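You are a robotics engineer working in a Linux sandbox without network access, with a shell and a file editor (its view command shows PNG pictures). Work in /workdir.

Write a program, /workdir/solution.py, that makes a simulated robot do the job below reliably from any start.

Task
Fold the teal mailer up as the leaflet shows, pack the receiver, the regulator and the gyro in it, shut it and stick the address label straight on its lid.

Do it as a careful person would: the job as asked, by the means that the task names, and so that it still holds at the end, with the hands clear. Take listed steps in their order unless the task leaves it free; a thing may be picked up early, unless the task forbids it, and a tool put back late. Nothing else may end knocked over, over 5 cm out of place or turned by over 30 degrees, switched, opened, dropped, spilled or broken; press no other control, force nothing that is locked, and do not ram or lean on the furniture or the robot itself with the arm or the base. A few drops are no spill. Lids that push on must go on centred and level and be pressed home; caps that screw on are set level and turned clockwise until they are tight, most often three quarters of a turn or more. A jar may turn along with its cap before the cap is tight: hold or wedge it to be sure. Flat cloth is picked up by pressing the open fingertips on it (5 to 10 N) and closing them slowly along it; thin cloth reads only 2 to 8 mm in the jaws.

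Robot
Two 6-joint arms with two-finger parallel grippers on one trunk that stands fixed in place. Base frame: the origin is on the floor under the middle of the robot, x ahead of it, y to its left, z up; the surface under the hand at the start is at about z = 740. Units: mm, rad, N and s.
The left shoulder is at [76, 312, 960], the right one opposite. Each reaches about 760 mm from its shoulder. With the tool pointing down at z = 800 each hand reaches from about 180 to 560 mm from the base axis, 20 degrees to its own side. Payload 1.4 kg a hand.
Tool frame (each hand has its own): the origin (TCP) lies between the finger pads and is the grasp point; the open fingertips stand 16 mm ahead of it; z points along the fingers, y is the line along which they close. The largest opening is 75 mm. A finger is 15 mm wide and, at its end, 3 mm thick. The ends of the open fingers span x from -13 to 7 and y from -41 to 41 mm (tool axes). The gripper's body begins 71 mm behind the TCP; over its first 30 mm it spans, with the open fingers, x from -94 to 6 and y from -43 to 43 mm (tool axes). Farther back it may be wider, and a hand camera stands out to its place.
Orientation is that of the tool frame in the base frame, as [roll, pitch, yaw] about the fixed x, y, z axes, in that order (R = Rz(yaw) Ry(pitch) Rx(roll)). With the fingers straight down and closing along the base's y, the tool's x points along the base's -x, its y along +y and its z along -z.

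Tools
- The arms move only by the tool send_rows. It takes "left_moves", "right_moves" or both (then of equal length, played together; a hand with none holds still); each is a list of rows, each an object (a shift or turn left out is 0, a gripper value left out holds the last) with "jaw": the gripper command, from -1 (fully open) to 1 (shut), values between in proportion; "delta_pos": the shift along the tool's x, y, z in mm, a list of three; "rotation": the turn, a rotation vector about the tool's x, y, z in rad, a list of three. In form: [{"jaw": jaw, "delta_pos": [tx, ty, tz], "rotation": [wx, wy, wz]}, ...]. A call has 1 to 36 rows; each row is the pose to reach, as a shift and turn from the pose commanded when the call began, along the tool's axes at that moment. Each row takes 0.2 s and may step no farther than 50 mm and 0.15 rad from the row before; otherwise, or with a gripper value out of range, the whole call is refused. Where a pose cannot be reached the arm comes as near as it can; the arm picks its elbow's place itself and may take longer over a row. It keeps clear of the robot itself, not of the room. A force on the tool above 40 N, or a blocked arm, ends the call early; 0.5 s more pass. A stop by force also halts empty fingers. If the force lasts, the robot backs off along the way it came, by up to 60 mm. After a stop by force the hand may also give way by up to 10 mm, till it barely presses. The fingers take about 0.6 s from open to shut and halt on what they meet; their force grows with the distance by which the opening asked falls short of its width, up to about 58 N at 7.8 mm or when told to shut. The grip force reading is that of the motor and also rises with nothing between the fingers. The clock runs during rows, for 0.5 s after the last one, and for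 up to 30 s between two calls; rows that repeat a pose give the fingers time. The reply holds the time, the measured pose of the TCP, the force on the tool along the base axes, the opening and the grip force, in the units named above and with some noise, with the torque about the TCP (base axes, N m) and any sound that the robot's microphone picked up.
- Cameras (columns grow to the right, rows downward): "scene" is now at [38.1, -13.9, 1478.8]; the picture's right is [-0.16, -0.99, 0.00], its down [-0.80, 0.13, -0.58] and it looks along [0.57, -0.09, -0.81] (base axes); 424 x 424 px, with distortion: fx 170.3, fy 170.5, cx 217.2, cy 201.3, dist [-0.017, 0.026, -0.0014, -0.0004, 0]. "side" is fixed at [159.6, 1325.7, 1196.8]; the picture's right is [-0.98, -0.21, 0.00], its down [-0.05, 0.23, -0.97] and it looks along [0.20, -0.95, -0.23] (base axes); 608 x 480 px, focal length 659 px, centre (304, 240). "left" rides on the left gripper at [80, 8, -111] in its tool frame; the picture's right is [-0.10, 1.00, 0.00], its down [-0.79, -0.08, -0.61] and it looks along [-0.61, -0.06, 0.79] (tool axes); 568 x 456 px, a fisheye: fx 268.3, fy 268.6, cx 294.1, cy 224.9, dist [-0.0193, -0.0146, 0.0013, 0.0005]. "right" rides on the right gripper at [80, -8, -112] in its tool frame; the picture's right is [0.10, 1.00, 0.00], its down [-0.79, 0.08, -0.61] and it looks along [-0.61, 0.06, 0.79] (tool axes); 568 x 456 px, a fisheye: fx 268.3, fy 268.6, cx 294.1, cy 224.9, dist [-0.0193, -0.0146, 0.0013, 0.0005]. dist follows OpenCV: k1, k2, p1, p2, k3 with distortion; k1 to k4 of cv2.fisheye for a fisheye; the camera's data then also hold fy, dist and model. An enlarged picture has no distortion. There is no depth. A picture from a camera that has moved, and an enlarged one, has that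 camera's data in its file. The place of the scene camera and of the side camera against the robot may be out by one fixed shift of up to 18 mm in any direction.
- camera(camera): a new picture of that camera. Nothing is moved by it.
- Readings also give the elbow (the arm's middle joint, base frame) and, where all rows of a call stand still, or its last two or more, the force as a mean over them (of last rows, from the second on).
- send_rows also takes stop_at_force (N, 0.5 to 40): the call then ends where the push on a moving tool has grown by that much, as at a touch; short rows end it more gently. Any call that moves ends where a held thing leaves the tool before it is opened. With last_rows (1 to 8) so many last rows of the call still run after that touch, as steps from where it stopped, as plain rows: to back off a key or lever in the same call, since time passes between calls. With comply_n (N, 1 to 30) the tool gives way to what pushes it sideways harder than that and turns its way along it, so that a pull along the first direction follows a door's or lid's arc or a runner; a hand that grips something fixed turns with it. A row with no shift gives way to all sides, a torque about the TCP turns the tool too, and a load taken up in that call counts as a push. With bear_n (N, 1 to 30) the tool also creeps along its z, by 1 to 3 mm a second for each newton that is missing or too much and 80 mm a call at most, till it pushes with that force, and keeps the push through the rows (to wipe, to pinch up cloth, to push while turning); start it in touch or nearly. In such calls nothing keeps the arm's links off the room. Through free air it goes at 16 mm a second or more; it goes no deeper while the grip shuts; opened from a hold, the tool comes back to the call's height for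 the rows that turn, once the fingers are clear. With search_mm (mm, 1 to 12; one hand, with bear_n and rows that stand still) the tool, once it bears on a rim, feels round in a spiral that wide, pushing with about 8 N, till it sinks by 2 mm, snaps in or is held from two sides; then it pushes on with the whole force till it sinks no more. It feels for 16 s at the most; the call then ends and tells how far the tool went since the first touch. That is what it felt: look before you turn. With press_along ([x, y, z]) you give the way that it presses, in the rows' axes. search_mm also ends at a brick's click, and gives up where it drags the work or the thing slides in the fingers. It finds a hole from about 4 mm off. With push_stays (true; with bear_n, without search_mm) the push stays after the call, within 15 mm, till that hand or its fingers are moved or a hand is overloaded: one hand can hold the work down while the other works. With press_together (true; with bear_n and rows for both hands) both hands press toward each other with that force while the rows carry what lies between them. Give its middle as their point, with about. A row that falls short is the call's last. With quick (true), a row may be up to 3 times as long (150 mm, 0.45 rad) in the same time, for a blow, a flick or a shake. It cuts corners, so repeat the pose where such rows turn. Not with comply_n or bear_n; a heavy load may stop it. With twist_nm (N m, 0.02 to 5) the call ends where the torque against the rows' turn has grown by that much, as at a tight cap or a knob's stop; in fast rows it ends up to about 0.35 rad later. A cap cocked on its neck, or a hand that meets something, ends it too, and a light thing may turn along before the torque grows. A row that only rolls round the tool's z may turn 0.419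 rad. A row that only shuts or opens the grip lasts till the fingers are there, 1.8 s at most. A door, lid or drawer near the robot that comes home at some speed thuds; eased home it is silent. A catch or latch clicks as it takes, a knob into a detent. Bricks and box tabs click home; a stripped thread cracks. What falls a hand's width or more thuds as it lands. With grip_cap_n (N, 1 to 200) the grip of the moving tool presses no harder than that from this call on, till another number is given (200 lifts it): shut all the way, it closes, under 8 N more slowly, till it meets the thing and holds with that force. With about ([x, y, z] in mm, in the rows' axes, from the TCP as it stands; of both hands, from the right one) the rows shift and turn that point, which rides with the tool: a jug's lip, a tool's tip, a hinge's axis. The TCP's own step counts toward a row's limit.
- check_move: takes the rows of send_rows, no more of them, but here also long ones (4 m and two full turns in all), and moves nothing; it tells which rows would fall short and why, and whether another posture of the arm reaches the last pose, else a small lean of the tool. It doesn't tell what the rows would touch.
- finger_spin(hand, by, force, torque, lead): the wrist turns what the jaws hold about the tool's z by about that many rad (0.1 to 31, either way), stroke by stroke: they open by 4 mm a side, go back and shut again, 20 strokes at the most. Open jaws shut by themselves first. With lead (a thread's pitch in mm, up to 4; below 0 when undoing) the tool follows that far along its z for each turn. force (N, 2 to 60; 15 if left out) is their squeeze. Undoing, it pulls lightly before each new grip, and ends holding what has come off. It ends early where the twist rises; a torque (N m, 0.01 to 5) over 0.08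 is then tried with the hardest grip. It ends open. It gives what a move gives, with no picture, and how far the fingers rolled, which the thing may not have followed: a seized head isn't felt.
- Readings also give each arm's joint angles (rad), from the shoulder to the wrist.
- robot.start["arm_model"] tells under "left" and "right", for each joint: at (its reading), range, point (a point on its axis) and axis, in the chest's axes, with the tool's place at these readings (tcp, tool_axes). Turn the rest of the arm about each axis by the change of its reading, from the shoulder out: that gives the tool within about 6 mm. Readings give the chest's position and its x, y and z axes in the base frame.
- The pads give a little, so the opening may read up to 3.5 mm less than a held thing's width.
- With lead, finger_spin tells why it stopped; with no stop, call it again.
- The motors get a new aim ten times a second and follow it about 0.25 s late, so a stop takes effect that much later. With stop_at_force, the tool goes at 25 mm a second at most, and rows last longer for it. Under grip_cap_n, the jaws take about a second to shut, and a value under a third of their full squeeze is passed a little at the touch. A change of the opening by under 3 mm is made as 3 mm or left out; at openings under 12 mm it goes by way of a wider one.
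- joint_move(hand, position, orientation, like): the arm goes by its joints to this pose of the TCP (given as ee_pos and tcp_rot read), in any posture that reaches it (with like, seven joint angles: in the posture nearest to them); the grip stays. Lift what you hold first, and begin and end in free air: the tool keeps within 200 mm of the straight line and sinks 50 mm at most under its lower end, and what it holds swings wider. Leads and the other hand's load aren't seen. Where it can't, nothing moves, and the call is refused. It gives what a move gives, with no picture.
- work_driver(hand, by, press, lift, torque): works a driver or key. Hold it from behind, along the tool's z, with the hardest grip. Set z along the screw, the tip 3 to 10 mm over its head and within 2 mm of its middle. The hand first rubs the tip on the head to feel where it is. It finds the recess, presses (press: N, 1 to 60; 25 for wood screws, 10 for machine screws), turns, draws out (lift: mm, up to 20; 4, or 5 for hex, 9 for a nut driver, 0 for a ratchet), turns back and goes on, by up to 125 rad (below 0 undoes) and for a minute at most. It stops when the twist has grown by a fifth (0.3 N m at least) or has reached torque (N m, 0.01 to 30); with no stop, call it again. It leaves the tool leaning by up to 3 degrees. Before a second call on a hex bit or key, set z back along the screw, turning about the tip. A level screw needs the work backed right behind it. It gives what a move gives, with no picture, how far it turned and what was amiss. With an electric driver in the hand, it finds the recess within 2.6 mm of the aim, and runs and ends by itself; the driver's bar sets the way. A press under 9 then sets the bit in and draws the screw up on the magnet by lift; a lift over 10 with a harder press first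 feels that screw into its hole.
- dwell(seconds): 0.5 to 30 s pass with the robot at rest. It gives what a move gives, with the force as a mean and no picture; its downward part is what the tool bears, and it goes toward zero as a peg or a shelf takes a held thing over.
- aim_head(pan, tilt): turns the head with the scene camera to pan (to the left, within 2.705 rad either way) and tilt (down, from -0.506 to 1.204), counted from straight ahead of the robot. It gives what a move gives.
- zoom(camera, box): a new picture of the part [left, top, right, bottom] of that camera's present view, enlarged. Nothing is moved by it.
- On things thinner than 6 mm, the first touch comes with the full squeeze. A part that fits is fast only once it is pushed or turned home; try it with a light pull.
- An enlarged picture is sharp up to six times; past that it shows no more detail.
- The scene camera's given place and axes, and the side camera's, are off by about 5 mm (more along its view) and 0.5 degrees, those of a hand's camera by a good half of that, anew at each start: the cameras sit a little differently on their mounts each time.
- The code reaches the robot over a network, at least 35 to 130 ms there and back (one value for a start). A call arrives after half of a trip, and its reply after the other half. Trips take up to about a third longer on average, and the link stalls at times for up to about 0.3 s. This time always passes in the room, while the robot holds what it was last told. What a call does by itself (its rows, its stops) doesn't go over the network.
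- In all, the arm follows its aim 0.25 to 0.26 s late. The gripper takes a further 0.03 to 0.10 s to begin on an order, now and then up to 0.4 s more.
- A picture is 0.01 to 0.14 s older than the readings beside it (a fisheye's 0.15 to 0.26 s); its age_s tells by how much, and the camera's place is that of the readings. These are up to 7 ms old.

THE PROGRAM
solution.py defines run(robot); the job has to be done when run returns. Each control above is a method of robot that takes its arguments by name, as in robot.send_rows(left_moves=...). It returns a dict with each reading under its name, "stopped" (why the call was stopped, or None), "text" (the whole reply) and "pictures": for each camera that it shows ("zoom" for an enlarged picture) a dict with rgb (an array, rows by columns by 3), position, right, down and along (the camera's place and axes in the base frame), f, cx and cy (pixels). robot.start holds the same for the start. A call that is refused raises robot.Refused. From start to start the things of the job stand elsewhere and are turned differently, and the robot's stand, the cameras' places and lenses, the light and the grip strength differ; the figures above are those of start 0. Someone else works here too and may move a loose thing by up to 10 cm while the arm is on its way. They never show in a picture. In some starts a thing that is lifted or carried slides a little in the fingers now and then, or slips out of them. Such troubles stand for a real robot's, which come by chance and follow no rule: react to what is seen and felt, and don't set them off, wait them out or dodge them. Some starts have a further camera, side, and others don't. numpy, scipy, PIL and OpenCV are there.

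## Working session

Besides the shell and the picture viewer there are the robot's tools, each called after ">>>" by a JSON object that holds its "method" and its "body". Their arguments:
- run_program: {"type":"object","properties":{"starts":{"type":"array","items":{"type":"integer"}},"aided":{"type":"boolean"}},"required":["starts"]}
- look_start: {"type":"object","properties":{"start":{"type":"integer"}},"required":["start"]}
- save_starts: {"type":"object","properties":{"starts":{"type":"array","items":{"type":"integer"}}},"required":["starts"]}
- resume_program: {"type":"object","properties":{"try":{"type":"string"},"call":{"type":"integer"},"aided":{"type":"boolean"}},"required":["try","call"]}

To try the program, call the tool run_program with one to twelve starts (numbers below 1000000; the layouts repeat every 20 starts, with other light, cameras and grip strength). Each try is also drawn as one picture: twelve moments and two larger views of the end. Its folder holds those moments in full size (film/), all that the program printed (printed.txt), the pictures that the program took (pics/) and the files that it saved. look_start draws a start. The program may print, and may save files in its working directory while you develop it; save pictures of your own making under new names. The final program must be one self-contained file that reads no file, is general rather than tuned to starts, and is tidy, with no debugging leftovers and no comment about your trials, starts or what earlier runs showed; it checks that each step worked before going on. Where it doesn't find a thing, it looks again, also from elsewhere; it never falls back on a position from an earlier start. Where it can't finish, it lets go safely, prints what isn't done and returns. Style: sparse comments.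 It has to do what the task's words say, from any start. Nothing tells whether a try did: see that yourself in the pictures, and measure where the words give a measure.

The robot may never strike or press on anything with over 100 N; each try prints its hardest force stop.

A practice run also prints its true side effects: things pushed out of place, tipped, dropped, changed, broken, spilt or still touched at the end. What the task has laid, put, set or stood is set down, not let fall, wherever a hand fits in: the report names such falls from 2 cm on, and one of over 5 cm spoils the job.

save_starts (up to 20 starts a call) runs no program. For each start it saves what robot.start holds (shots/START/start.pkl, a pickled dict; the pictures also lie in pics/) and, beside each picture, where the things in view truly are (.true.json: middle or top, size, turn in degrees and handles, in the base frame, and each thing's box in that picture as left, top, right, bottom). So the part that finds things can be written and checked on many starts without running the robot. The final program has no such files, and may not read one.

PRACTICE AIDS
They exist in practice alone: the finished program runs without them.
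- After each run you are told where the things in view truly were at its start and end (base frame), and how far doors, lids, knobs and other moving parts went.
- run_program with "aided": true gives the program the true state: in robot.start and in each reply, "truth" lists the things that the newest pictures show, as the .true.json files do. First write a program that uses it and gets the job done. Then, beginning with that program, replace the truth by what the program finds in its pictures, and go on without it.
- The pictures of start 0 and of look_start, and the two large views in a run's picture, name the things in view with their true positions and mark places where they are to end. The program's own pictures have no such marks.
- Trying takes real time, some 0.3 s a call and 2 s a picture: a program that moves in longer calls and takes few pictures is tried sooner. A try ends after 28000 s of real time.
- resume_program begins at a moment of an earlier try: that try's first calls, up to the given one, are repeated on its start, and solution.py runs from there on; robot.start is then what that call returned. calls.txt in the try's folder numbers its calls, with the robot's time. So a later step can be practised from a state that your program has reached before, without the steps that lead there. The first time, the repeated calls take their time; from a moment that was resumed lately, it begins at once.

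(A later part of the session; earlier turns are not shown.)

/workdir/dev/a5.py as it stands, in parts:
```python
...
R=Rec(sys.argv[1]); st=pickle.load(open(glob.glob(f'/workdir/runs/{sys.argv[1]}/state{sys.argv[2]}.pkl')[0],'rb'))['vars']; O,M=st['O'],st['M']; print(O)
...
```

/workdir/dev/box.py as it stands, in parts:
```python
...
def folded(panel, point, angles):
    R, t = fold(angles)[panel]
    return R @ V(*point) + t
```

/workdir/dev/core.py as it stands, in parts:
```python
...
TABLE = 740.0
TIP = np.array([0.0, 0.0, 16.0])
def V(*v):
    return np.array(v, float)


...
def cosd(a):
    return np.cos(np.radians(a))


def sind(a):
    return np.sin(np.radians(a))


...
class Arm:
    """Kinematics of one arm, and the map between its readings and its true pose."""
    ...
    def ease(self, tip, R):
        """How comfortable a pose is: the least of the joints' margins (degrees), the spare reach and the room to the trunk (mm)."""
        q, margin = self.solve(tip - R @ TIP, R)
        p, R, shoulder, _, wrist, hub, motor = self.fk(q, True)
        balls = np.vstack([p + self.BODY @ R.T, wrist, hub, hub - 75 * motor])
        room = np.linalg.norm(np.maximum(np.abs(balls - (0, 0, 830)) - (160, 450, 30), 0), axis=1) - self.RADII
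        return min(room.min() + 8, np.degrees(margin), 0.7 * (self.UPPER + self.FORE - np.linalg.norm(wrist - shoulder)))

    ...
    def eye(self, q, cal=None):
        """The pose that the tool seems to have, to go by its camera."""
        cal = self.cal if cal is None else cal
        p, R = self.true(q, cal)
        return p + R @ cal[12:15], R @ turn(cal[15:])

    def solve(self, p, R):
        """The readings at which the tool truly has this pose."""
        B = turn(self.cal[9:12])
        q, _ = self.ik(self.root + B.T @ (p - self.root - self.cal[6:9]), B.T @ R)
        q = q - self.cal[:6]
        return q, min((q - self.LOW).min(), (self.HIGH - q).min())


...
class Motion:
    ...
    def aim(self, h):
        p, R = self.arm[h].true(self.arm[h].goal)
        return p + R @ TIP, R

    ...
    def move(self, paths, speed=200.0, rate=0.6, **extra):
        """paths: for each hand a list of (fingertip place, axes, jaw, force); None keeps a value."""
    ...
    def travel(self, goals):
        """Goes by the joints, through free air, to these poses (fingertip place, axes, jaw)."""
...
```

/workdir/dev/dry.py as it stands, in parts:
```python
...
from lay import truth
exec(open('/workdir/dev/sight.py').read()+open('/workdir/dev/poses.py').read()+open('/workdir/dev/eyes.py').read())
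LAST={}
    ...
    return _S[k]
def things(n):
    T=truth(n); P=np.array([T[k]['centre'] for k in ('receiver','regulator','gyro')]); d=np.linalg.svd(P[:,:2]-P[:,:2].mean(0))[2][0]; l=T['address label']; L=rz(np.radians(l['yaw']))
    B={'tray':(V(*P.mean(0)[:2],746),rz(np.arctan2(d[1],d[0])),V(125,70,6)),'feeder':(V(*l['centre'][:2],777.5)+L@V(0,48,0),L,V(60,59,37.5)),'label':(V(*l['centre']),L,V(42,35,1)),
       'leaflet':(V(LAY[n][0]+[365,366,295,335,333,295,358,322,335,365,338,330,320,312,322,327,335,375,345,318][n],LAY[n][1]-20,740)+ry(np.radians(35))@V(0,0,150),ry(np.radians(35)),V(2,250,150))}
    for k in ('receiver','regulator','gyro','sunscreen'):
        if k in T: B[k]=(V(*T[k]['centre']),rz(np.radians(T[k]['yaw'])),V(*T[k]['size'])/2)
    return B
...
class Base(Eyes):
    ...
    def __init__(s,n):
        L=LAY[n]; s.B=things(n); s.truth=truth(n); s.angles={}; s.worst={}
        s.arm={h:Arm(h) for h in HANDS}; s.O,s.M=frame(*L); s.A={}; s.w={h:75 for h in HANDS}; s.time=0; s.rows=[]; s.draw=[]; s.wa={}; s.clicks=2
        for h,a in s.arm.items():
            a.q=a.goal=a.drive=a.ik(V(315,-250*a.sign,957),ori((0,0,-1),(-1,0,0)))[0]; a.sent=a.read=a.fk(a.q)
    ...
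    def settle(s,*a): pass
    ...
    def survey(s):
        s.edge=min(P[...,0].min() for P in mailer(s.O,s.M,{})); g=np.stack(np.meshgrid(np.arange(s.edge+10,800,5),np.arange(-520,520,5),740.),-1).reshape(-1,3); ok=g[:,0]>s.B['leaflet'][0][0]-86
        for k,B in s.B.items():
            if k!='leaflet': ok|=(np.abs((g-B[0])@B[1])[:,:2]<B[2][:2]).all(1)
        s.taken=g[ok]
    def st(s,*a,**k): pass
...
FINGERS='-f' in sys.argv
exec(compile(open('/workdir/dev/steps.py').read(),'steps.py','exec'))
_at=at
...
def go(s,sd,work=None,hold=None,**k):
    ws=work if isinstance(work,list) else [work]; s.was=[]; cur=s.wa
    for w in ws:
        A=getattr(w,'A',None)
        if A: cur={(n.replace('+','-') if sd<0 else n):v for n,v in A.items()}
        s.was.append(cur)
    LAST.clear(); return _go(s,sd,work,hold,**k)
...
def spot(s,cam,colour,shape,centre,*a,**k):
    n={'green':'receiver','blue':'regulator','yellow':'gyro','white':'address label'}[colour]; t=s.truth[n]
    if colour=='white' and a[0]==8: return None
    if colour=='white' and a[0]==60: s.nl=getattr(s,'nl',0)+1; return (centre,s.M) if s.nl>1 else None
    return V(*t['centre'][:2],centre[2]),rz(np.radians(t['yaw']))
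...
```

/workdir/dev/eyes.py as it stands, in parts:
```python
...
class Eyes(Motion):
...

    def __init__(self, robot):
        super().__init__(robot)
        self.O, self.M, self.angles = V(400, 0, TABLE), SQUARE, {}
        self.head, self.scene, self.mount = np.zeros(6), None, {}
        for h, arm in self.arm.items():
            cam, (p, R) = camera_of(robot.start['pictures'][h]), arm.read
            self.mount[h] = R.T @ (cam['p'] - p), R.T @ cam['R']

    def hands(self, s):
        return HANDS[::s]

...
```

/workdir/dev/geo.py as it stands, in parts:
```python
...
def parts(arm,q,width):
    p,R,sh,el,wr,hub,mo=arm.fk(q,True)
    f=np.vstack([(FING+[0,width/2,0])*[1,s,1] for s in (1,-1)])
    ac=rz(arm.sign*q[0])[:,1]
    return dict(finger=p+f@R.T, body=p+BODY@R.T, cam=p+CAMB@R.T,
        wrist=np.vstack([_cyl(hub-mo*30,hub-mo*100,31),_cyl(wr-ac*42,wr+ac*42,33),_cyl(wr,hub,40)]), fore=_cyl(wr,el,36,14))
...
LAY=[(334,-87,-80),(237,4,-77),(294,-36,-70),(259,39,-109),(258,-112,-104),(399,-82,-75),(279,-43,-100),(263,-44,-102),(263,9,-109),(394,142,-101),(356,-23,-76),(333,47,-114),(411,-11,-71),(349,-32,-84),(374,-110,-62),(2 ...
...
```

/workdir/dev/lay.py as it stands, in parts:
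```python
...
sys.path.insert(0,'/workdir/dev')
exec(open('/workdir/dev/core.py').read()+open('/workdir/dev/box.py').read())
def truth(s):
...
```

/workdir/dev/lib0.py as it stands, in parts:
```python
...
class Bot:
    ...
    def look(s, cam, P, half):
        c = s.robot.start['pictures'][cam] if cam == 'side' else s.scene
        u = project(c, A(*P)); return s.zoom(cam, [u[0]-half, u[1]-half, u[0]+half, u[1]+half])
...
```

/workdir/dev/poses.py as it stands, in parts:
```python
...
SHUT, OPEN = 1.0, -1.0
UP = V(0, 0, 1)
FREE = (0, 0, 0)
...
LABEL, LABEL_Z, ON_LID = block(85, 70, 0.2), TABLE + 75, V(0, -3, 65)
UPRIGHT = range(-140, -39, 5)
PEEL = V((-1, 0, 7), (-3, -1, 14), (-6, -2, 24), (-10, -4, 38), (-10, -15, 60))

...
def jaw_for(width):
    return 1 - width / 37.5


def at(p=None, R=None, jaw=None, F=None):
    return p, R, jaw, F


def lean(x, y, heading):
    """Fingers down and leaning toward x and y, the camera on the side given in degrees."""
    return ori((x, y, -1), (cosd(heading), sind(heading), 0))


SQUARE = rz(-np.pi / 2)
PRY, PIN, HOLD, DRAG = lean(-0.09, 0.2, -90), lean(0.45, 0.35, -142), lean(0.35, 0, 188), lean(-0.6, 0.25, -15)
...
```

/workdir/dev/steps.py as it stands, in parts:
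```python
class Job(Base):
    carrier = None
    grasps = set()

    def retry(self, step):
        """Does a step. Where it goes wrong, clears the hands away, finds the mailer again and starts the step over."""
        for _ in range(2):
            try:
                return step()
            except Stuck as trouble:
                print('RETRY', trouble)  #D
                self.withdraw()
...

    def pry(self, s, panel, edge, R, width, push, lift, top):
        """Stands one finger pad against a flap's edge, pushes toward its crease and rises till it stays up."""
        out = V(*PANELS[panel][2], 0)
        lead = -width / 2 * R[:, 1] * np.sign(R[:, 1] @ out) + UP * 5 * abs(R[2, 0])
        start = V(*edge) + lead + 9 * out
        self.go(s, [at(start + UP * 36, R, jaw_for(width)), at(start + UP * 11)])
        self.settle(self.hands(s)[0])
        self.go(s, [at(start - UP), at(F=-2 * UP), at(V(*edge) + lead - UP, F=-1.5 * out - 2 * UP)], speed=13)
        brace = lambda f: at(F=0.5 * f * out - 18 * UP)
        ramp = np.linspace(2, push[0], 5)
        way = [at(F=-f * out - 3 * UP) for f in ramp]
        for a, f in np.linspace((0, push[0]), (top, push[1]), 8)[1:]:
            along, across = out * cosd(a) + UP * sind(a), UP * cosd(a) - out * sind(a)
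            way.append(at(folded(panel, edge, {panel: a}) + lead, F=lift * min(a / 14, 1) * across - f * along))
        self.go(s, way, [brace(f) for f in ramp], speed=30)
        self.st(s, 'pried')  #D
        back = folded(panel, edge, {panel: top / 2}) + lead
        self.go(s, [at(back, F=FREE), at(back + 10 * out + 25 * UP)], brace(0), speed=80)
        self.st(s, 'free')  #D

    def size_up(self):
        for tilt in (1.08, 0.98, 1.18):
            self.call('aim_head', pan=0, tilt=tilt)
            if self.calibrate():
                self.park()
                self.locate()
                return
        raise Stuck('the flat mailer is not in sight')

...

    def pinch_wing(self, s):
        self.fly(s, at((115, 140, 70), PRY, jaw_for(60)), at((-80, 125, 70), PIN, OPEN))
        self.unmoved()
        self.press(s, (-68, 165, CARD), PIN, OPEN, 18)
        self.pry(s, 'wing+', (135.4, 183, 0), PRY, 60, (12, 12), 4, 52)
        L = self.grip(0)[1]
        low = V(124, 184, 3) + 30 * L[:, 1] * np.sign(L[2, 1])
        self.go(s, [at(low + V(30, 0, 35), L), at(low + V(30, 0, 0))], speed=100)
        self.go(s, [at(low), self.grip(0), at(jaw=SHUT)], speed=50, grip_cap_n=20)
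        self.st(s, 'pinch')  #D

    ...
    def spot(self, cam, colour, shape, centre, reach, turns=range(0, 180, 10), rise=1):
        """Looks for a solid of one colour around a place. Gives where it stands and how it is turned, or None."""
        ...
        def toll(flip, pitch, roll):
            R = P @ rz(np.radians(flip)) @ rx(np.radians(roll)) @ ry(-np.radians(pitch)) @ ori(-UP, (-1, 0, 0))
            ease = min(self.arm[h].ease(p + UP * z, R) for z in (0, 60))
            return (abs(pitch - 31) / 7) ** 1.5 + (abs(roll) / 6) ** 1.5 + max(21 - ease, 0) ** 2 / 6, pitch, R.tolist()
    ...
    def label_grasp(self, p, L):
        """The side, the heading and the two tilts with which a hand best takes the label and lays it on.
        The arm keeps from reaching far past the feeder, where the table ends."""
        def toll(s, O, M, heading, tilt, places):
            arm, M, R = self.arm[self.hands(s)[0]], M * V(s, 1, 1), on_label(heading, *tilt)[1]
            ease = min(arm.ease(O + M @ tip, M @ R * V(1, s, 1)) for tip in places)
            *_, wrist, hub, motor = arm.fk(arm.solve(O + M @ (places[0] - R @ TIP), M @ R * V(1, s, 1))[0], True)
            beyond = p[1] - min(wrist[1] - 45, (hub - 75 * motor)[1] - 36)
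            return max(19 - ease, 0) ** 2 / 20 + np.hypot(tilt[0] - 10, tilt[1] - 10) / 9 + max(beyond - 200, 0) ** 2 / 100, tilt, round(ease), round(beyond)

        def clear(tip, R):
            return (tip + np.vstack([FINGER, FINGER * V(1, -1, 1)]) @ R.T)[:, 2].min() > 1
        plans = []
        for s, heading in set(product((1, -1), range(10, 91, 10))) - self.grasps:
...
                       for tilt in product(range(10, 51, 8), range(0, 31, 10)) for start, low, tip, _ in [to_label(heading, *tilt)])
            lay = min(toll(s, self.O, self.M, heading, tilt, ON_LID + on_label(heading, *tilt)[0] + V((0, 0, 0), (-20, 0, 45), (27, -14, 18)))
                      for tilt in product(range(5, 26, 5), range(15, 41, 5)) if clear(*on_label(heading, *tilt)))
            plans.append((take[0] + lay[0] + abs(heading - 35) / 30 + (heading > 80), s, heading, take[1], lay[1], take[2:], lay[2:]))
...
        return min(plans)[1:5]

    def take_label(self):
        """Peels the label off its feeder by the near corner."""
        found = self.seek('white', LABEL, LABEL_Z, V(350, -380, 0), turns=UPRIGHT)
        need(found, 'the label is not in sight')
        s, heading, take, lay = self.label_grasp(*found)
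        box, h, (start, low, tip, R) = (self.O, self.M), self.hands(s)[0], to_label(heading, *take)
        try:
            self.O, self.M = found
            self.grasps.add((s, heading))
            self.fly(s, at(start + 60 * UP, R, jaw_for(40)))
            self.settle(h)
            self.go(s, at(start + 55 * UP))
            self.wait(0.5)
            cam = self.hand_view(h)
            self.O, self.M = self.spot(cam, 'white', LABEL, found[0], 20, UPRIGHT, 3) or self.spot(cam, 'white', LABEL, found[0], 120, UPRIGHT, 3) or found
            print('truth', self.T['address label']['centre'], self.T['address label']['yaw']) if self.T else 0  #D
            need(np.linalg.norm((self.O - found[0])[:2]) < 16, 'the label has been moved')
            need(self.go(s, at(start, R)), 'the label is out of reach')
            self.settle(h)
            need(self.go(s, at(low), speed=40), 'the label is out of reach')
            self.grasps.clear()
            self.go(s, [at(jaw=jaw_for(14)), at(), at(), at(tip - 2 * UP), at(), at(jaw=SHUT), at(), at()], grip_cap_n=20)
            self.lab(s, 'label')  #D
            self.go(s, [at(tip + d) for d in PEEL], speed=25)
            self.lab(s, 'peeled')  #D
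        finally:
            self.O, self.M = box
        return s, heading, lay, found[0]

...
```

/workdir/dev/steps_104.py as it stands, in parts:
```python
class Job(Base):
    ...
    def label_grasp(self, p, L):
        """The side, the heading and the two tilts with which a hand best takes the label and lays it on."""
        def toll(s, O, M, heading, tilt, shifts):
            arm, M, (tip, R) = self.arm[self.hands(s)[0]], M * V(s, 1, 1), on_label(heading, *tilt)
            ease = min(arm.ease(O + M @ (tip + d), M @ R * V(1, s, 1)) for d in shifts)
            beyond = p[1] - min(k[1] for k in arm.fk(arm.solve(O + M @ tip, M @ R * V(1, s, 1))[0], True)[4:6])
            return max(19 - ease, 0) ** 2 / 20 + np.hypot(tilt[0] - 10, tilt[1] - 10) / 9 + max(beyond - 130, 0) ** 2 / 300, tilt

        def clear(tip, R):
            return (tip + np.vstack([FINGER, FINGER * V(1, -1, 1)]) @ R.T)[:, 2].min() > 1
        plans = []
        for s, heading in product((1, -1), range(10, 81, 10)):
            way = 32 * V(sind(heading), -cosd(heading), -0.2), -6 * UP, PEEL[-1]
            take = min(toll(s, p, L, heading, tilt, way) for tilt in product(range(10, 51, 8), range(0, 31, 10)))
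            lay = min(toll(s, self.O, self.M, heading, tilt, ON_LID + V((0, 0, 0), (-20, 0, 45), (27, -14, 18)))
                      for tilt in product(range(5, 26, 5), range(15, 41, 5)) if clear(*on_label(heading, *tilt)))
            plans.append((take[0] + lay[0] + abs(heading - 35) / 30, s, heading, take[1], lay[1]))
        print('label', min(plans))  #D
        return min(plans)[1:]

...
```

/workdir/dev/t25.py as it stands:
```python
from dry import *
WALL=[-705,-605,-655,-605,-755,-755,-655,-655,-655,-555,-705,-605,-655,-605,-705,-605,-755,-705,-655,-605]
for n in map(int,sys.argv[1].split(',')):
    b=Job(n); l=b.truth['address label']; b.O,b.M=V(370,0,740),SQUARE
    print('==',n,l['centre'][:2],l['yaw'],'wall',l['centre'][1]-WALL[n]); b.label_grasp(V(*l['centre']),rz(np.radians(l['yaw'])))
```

View /workdir/pics/a.png

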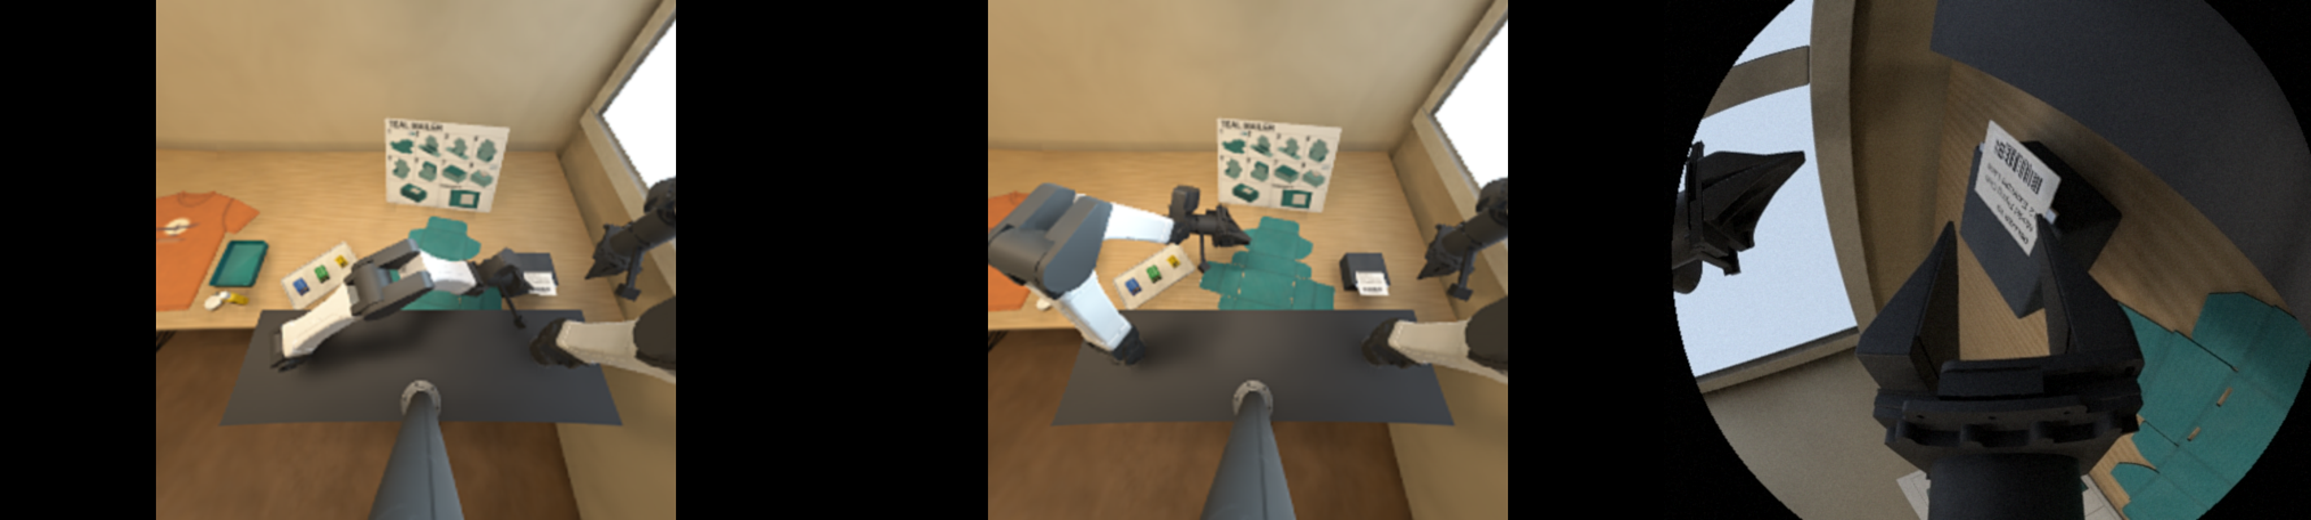

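```bash
cd /workdir && python3 - <<'E'
p='dev/core.py'; t=open(p).read()
t=t.replace("""        return min(room.min() + 8,""","""        room = np.minimum(room, np.linalg.norm((balls - self.root * (1, -1, 1))[:, :2], axis=1) - self.RADII - 50)
        return min(room.min() + 8,""")
t=t.replace("the spare reach and the room to the trunk (mm)","the spare reach and the room to the trunk and the other shoulder (mm)")
open(p,'w').write(t)
p='dev/steps.py'; t=open(p).read()
t=t.replace("take = min(toll(s, p, L, heading, tilt, (start - 5 * UP, low, tip + PEEL[-1]))","take = min(toll(s, p + SAG[s], L, heading, tilt, (start - 12 * UP, low, tip + PEEL[-1]))")
t=t.replace("""            self.O, self.M = found
            self.grasps.add((s, heading))
""","""            self.O, self.M = found[0] + SAG[s], found[1]
            self.grasps.add((s, heading))
            if s < 0:
                self.move({'right': [at(self.aim('right')[0] + V(50, 0, 70))]})
""")
t=t.replace("""            self.O, self.M = self.spot(cam, 'white', LABEL, found[0], 20, UPRIGHT, 3) or self.spot(cam, 'white', LABEL, found[0], 120, UPRIGHT, 3) or found
""","""            look = lambda reach: self.spot(cam, 'white', LABEL, self.O, reach, UPRIGHT, 3)
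            self.O, self.M = look(20) or look(120) or (self.O, self.M)
""")
open(p,'w').write(t)
p='dev/poses.py'; t=open(p).read()
t=t.replace("PEEL = V(","SAG = {1: 2 * UP, -1: 9 * UP}  # how much lower than it reads a hand hangs at the feeder\nPEEL = V(")
open(p,'w').write(t)
E
sed -i 's/for q in sorted(plans)\[:2\]/for q in sorted(plans)[:2]/' dev/steps.py
cd dev; (python3 t25.py 1,2,3,6,7,8,9 > /tmp/o1 & python3 t25.py 11,12,15,18,19,0 >/tmp/o2; wait; cat /tmp/o1 /tmp/o2); python3 - <<'E'
from dry import *
a=Arm('right'); R=SQUARE@lean(0,0,-125)
for d in ((0,0,0),(50,0,70),(0,0,70),(80,0,60)): print(d,a.ease(V(230,-400,950)+d,R), min(v[:,1].min() for v in parts(a,a.solve(V(230,-400,950)+d-R@TIP,R)[0],0).values()))
E
```

```text
== 1 [278.0, -338.0] -98.0 wall 267.0
label 5.0 (-1, 80, (18, 30), (10, 20), (22, -148), (30, -493))
label 5.0 (-1, 70, (26, 20), (10, 20), (15, -167), (22, -491))
== 2 [249.0, -356.0] -93.0 wall 299.0
label 6.5 (-1, 90, (18, 30), (5, 20), (24, -149), (22, -505))
label 7.6 (-1, 80, (26, 20), (10, 20), (11, -173), (30, -511))
== 3 [272.0, -309.0] -116.0 wall 296.0
label 2.6 (-1, 80, (10, 10), (10, 20), (33, -173), (30, -464))
label 3.2 (-1, 70, (18, 10), (10, 20), (19, -184), (22, -462))
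== 6 [318.0, -404.0] -58.0 wall 251.0
label 11.9 (-1, 80, (10, 30), (10, 20), (7, -101), (30, -559))
label 12.3 (-1, 90, (10, 30), (5, 20), (8, -126), (22, -553))
== 7 [251.0, -363.0] -91.0 wall 292.0
label 6.5 (-1, 90, (18, 30), (5, 20), (22, -150), (22, -512))
label 10.8 (-1, 80, (26, 20), (10, 20), (8, -172), (30, -518))
== 8 [327.0, -410.0] -106.0 wall 245.0
label 2.3 (-1, 70, (10, 10), (10, 20), (22, -197), (22, -563))
label 4.7 (-1, 60, (18, 10), (15, 20), (14, -191), (15, -552))
== 9 [433.0, -299.0] -89.0 wall 256.0
label 2.3 (-1, 70, (10, 10), (10, 20), (26, -193), (22, -452))
label 2.6 (-1, 80, (10, 10), (10, 20), (26, -197), (30, -454))
== 11 [359.0, -356.0] -70.0 wall 249.0
label 5.4 (-1, 90, (10, 20), (5, 20), (17, -169), (22, -505))
label 6.0 (-1, 80, (10, 30), (10, 20), (14, -131), (30, -511))
== 12 [442.0, -373.0] -59.0 wall 282.0
label 2.8 (-1, 80, (10, 10), (10, 20), (17, -153), (30, -528))
label 3.0 (-1, 70, (10, 10), (10, 20), (15, -128), (22, -526))
== 15 [252.0, -333.0] -98.0 wall 272.0
label 5.0 (-1, 80, (18, 30), (10, 20), (21, -147), (30, -488))
label 5.6 (-1, 70, (26, 20), (10, 20), (14, -166), (22, -486))
== 18 [358.0, -368.0] -70.0 wall 287.0
label 5.6 (-1, 90, (10, 20), (5, 20), (16, -169), (22, -517))
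label 6.3 (-1, 80, (10, 30), (10, 20), (14, -131), (30, -523))
== 19 [305.0, -338.0] -80.0 wall 267.0
label 5.4 (-1, 80, (18, 30), (10, 20), (16, -142), (30, -493))
label 6.5 (-1, 90, (18, 30), (5, 20), (18, -153), (22, -487))
== 0 [354.0, -434.0] -109.0 wall 271.0
label 3.8 (-1, 50, (10, 10), (25, 30), (17, -194), (17, -525))
label 6.6 (1, 30, (34, 10), (25, 35), (16, 202), (18, -249))
(0, 0, 0) 15.311640166731863 -503.6432111242885
(50, 0, 70) -0.40540788370108205 -496.99888638447374
(0, 0, 70) -0.5463896408400144 -503.6432111242884
(80, 0, 60) 1.1975134945626045 -493.71982880031476
```

```bash
cd /workdir && python3 - <<'E'
p='dev/steps.py'; t=open(p).read()
t=t.replace(" + (heading > 80), s, heading",", s, heading")
t=t.replace("self.move({'right': [at(self.aim('right')[0] + V(50, 0, 70))]})","self.travel({'right': (V(330, -410, TABLE + 290), SQUARE @ lean(0, 0.7, -125), SHUT)})")
open(p,'w').write(t)
E
cd dev; python3 - <<'E'
from dry import *
a=Arm('right'); R=SQUARE@lean(0,0.7,-125); p=V(330,-410,1030)
print(a.ease(p,R), min(v[:,1].min() for v in parts(a,a.solve(p-R@TIP,R)[0],0).values()))
E
python3 t25.py 6; cd ..; cat dev/rec.py | head -5; grep -n "self.st(\|self.lab(\|self.mark\|print(" dev/steps.py dev/eyes.py dev/core.py dev/sight.py dev/poses.py | grep -v "#D"
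```

```text
30.469933834024083 -515.7578597589014
== 6 [318.0, -404.0] -58.0 wall 251.0
label 11.3 (-1, 90, (10, 30), (5, 20), (8, -126), (22, -553))
label 11.9 (-1, 80, (10, 30), (10, 20), (7, -101), (30, -559))
"""recorded pictures of a run, with the calibration of that run"""
import sys; sys.path.insert(0,'/workdir/dev')
exec(open('/workdir/dev/geo.py').read()); exec(open('/workdir/dev/sight.py').read()+open('/workdir/dev/poses.py').read()+open('/workdir/dev/eyes.py').read())
import pickle,glob,re
class Rec:
```

```bash
cd /workdir && python3 - <<'E'
p='dev/steps.py'; t=open(p).read()
t=t.replace("    carrier = None\n    grasps = set()\n","""    def __init__(self, robot):
        super().__init__(robot)
        self.carrier, self.grasps = None, set()
""")
t=t.replace(", tilt, round(ease), round(beyond)",", tilt").replace(", take[2:], lay[2:]))","))").replace("return min(plans)[1:5]","return min(plans)[1:]")
t=t.replace("for q in sorted(plans)[:2]: print('label', round(q[0], 1), q[1:])  #D","print('label', min(plans))  #D")
a=t.index("    def pry(self"); b=t.index("    def size_up")
t=t[:a]+t[b:]
t=t.replace("    def pinch_wing(self, s):",'''    def pry_wing(self, s):
        """Stands one finger pad against the wing's edge, pushes toward its crease and rises till it stays up."""
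        out, edge = V(1, 0, 0), V(135.4, 183, 0)
        lead = -30 * PRY[:, 1] * np.sign(PRY[0, 1]) + UP * 5 * abs(PRY[2, 0])
        start = edge + lead + 9 * out
        self.go(s, [at(start + UP * 36, PRY, jaw_for(60)), at(start + UP * 11)])
        self.settle(self.hands(s)[0])
        self.go(s, [at(start - UP), at(F=-2 * UP), at(edge + lead - UP, F=-1.5 * out - 2 * UP)], speed=13)
        brace = lambda f: at(F=0.5 * f * out - 18 * UP)
        ramp = np.linspace(2, 12, 5)
        way = [at(F=-f * out - 3 * UP) for f in ramp]
        for a in np.linspace(0, 52, 8)[1:]:
            along, across = out * cosd(a) + UP * sind(a), UP * cosd(a) - out * sind(a)
            way.append(at(folded('wing+', edge, {'wing+': a}) + lead, F=4 * min(a / 14, 1) * across - 12 * along))
        self.go(s, way, [brace(f) for f in ramp], speed=30)
        self.st(s, 'pried')  #D
        back = folded('wing+', edge, {'wing+': 26}) + lead
        self.go(s, [at(back, F=FREE), at(back + 10 * out + 25 * UP)], brace(0), speed=80)
        self.st(s, 'free')  #D

    def pinch_wing(self, s):''')
t=t.replace("self.pry(s, 'wing+', (135.4, 183, 0), PRY, 60, (12, 12), 4, 52)","self.pry_wing(s)")
open(p,'w').write(t)
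p='dev/sight.py'; t=open(p).read()
t=t.replace("sorted_","classes")
open(p,'w').write(t)
p='dev/dry.py'; t=open(p).read()
t=t.replace("s.wa={}; s.clicks=2","s.wa={}; s.clicks=2; s.carrier=None; s.grasps=set()")
t=t.replace("'leaflet':(V(LAY","'wall':(V(400,WALL[n]-100,1000),np.eye(3),V(900,100,900)),'leaflet':(V(LAY").replace("def things(n):","WALL=[-705,-605,-655,-605,-755,-755,-655,-655,-655,-555,-705,-605,-655,-605,-705,-605,-755,-705,-655,-605]\ndef things(n):")
t=t.replace("if k!='leaflet': ok|=","if k not in('leaflet','wall'): ok|=")
t=t.replace("if colour=='white' and a[0]==8: return None","if colour=='white' and a[0]==8: return None\n    if colour=='white' and a[0]==20: return centre,s.M")
open(p,'w').write(t)
E
time ./d4 0123456789 2>&1 | cut -c1-230 | grep -E "wall|Error|Trace|  [349] " | head -70
```

```text
   9 l obst feeder=8finger@take_label:725label ((3.6315832064213467), -1, 50, (10, 10), (25, 30))
   4 r obst feeder=8body@raise_side:306
   9 l plank=18@take_label:723 l obst feeder=0finger@take_label:723label ((4.0558394953129895), -1, 90, (18, 10), (5, 20))
   3 l plank=12@seat:368
   4 r plank=13@seat:368 r obst feeder=5body@raise_side:306
   9 l obst feeder=0finger@take_label:723label ((5.468999901781885), -1, 90, (18, 30), (5, 20))
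   3 l plank=17@seat:368
   4 r obst feeder=11body@raise_side:306
   9 l obst feeder=0finger@take_label:723label ((2.611111111111111), -1, 80, (10, 10), (10, 20))
   4 r plank=13@seat:368
   9 r obst feeder=9finger@take_label:725 r plank=16@lay_label:753label ((8.537187055966415), 1, 30, (42, 30), (25, 35))
   9 r obst feeder=8finger@take_label:725 r plank=7@lay_label:748 r m=5j3@lay_label:755label ((9.338049214447604), 1, 10, (34, 30), (20, 20))
   4 r obst feeder=2body@raise_side:306
   9 l m=10j6@take_label:727 l obst feeder=0finger@take_label:723 cgap=23@lay_label:739label ((11.337253159525744), -1, 90, (10, 30), (5, 20))
   3 l plank=10@seat:368
   4 r plank=8@seat:368 r obst feeder=3body@raise_side:306
   9 l obst feeder=0finger@take_label:723label ((5.468999901781885), -1, 90, (18, 30), (5, 20))
   9 l obst feeder=0finger@take_label:725label ((2.2777777777777777), -1, 70, (10, 10), (10, 20))
   4 r obst feeder=0body@raise_side:306
   9 l obst feeder=0finger@take_label:725label ((2.2777777777777777), -1, 70, (10, 10), (10, 20))
   9 r obst feeder=8finger@take_label:725label ((6.358400256378299), 1, 40, (34, 10), (25, 35))
   4 r obst feeder=1body@raise_side:306
   9 l obst feeder=0finger@take_label:723label ((4.399616550179528), -1, 90, (10, 20), (5, 20))
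   9 l obst feeder=0finger@take_label:723label ((2.835533869297054), -1, 80, (10, 10), (10, 20))
   4 r obst feeder=6body@raise_side:306
   9 l obst feeder=0finger@take_label:725label ((2.2777777777777777), -1, 70, (10, 10), (10, 20))
   9 r obst feeder=12finger@take_label:725 r plank=7@lay_label:748 r m=5j3@lay_label:755label ((7.294047892952483), 1, 10, (18, 20), (20, 20))
   3 l plank=7@seat:368
   4 r plank=10@seat:368 r obst feeder=5body@raise_side:306
   9 l obst feeder=1finger@take_label:723label ((5.00451769205978), -1, 80, (18, 30), (10, 20))
   9 r obst feeder=9finger@take_label:725label ((6.876738166112063), 1, 40, (34, 20), (25, 35))
   9 r obst feeder=9finger@take_label:725 r plank=16@lay_label:753label ((7.942693240665094), 1, 30, (42, 30), (25, 35))
   4 r obst feeder=0body@raise_side:306
   9 l obst feeder=0finger@take_label:723label ((4.633362994614951), -1, 90, (10, 20), (5, 20))
   4 r obst feeder=0body@raise_side:306
   9 l obst feeder=1finger@take_label:723label ((5.371787396219792), -1, 80, (18, 30), (10, 20))
real	6m42.685s
user	13m15.936s
sys	0m0.383s
```

```bash
cd /workdir; ls; wc -l dev/*.py; cat mk; cat d4; cat dev/e.py
```

```text
__pycache__
d4
dev
dump.py
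dump2.py
f
mk
mont
o
p
pics
runs
sh
shots
solution.py
start0
    14 dev/a1.py
     9 dev/a10.py
    23 dev/a2.py
    11 dev/a3.py
    17 dev/a4.py
    10 dev/a5.py
    12 dev/a6.py
    16 dev/a7.py
     4 dev/a8.py
     6 dev/a9.py
    51 dev/box.py
    35 dev/c1.py
     1 dev/cal.py
   312 dev/core.py
     8 dev/d1.py
     8 dev/d2.py
     7 dev/d3.py
     9 dev/d4.py
     8 dev/d5.py
    38 dev/devlib.py
   173 dev/dry.py
    12 dev/e.py
    22 dev/e1.py
    17 dev/e2.py
    39 dev/e3.py
    14 dev/e4.py
    37 dev/e5.py
    26 dev/e6.py
   196 dev/eyes.py
   183 dev/eyes_099.py
    62 dev/geo.py
    17 dev/lag.py
    23 dev/lay.py
    10 dev/lg.py
    98 dev/lib0.py
    18 dev/mkcal.py
    15 dev/o1.py
     6 dev/o2.py
    18 dev/o3.py
    45 dev/o4.py
    25 dev/o5.py
     9 dev/o6.py
     3 dev/o7.py
    42 dev/o8.py
    61 dev/opt.py
    15 dev/ortho.py
    77 dev/pl.py
    15 dev/pl1.py
    25 dev/pl2.py
     4 dev/pl3.py
    21 dev/pl4.py
    12 dev/pl5.py
    84 dev/pnp.py
    86 dev/poses.py
    34 dev/rec.py
    30 dev/rp.py
   126 dev/sight.py
   787 dev/steps.py
   643 dev/steps_082.py
   636 dev/steps_084.py
   661 dev/steps_087.py
   670 dev/steps_090.py
   663 dev/steps_094.py
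   651 dev/steps_099.py
   747 dev/steps_104.py
   413 dev/steps_old.py
    13 dev/t1.py
    13 dev/t10.py
    17 dev/t11.py
    12 dev/t12.py
    15 dev/t13.py
     8 dev/t14.py
    14 dev/t15.py
    19 dev/t16.py
    15 dev/t17.py
    12 dev/t18.py
    22 dev/t19.py
    43 dev/t2.py
    28 dev/t20.py
    12 dev/t21.py
    13 dev/t22.py
    14 dev/t23.py
    13 dev/t24.py
     5 dev/t25.py
    14 dev/t26.py
    31 dev/t3.py
    48 dev/t4.py
    25 dev/t5.py
    17 dev/t6.py
    11 dev/t7.py
    17 dev/t8.py
    15 dev/t9.py
    16 dev/v1.py
    42 dev/v2.py
    13 dev/v3.py
    11 dev/v4.py
    12 dev/v5.py
     8 dev/x.py
     6 dev/x1.py
  8744 total
#!/bin/bash
# mk exp.py [run call [start]]
cd /workdir; { cat dev/core.py dev/box.py dev/sight.py dev/poses.py dev/eyes.py; if [ -n "$2" ]; then echo "STATE = '$(base64 -w0 runs/$(printf %03d $2)_start${4:-*}/state$3.pkl)'"; else echo "STATE = None"; fi; cat dev/devlib.py dev/steps.py $1; } > solution.py; python3 -m py_compile solution.py
#!/bin/bash
cd /workdir; (python3 dev/d4.py 0,1,2,3,4,5,6,7,8,9 $1 > /tmp/o1 & python3 dev/d4.py 10,11,12,13,14,15,16,17,18,19 $1 > /tmp/o2; wait; cat /tmp/o1 /tmp/o2) 2>&1 | grep -v '^   time' | cut -c1-260
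def run(robot):
    import sys
    out, sys.stdout = sys.stdout, open('out.txt', 'w', buffering=1)
    b = Job(robot)
    try:
        for k, (name, step) in enumerate(b.plan()):
            if k >= getattr(b, 'first', 0):
                print('STAGE', k); step(); print('clock', b.reply['clock']); b.first = k + 1; b.mark()
    except Exception as e:
        import traceback; traceback.print_exc(file=sys.stdout); print(k, repr(e), file=out)
        if isinstance(e, Stuck): b.withdraw()
    b.save(); sys.stdout.close(); sys.stdout = out
```

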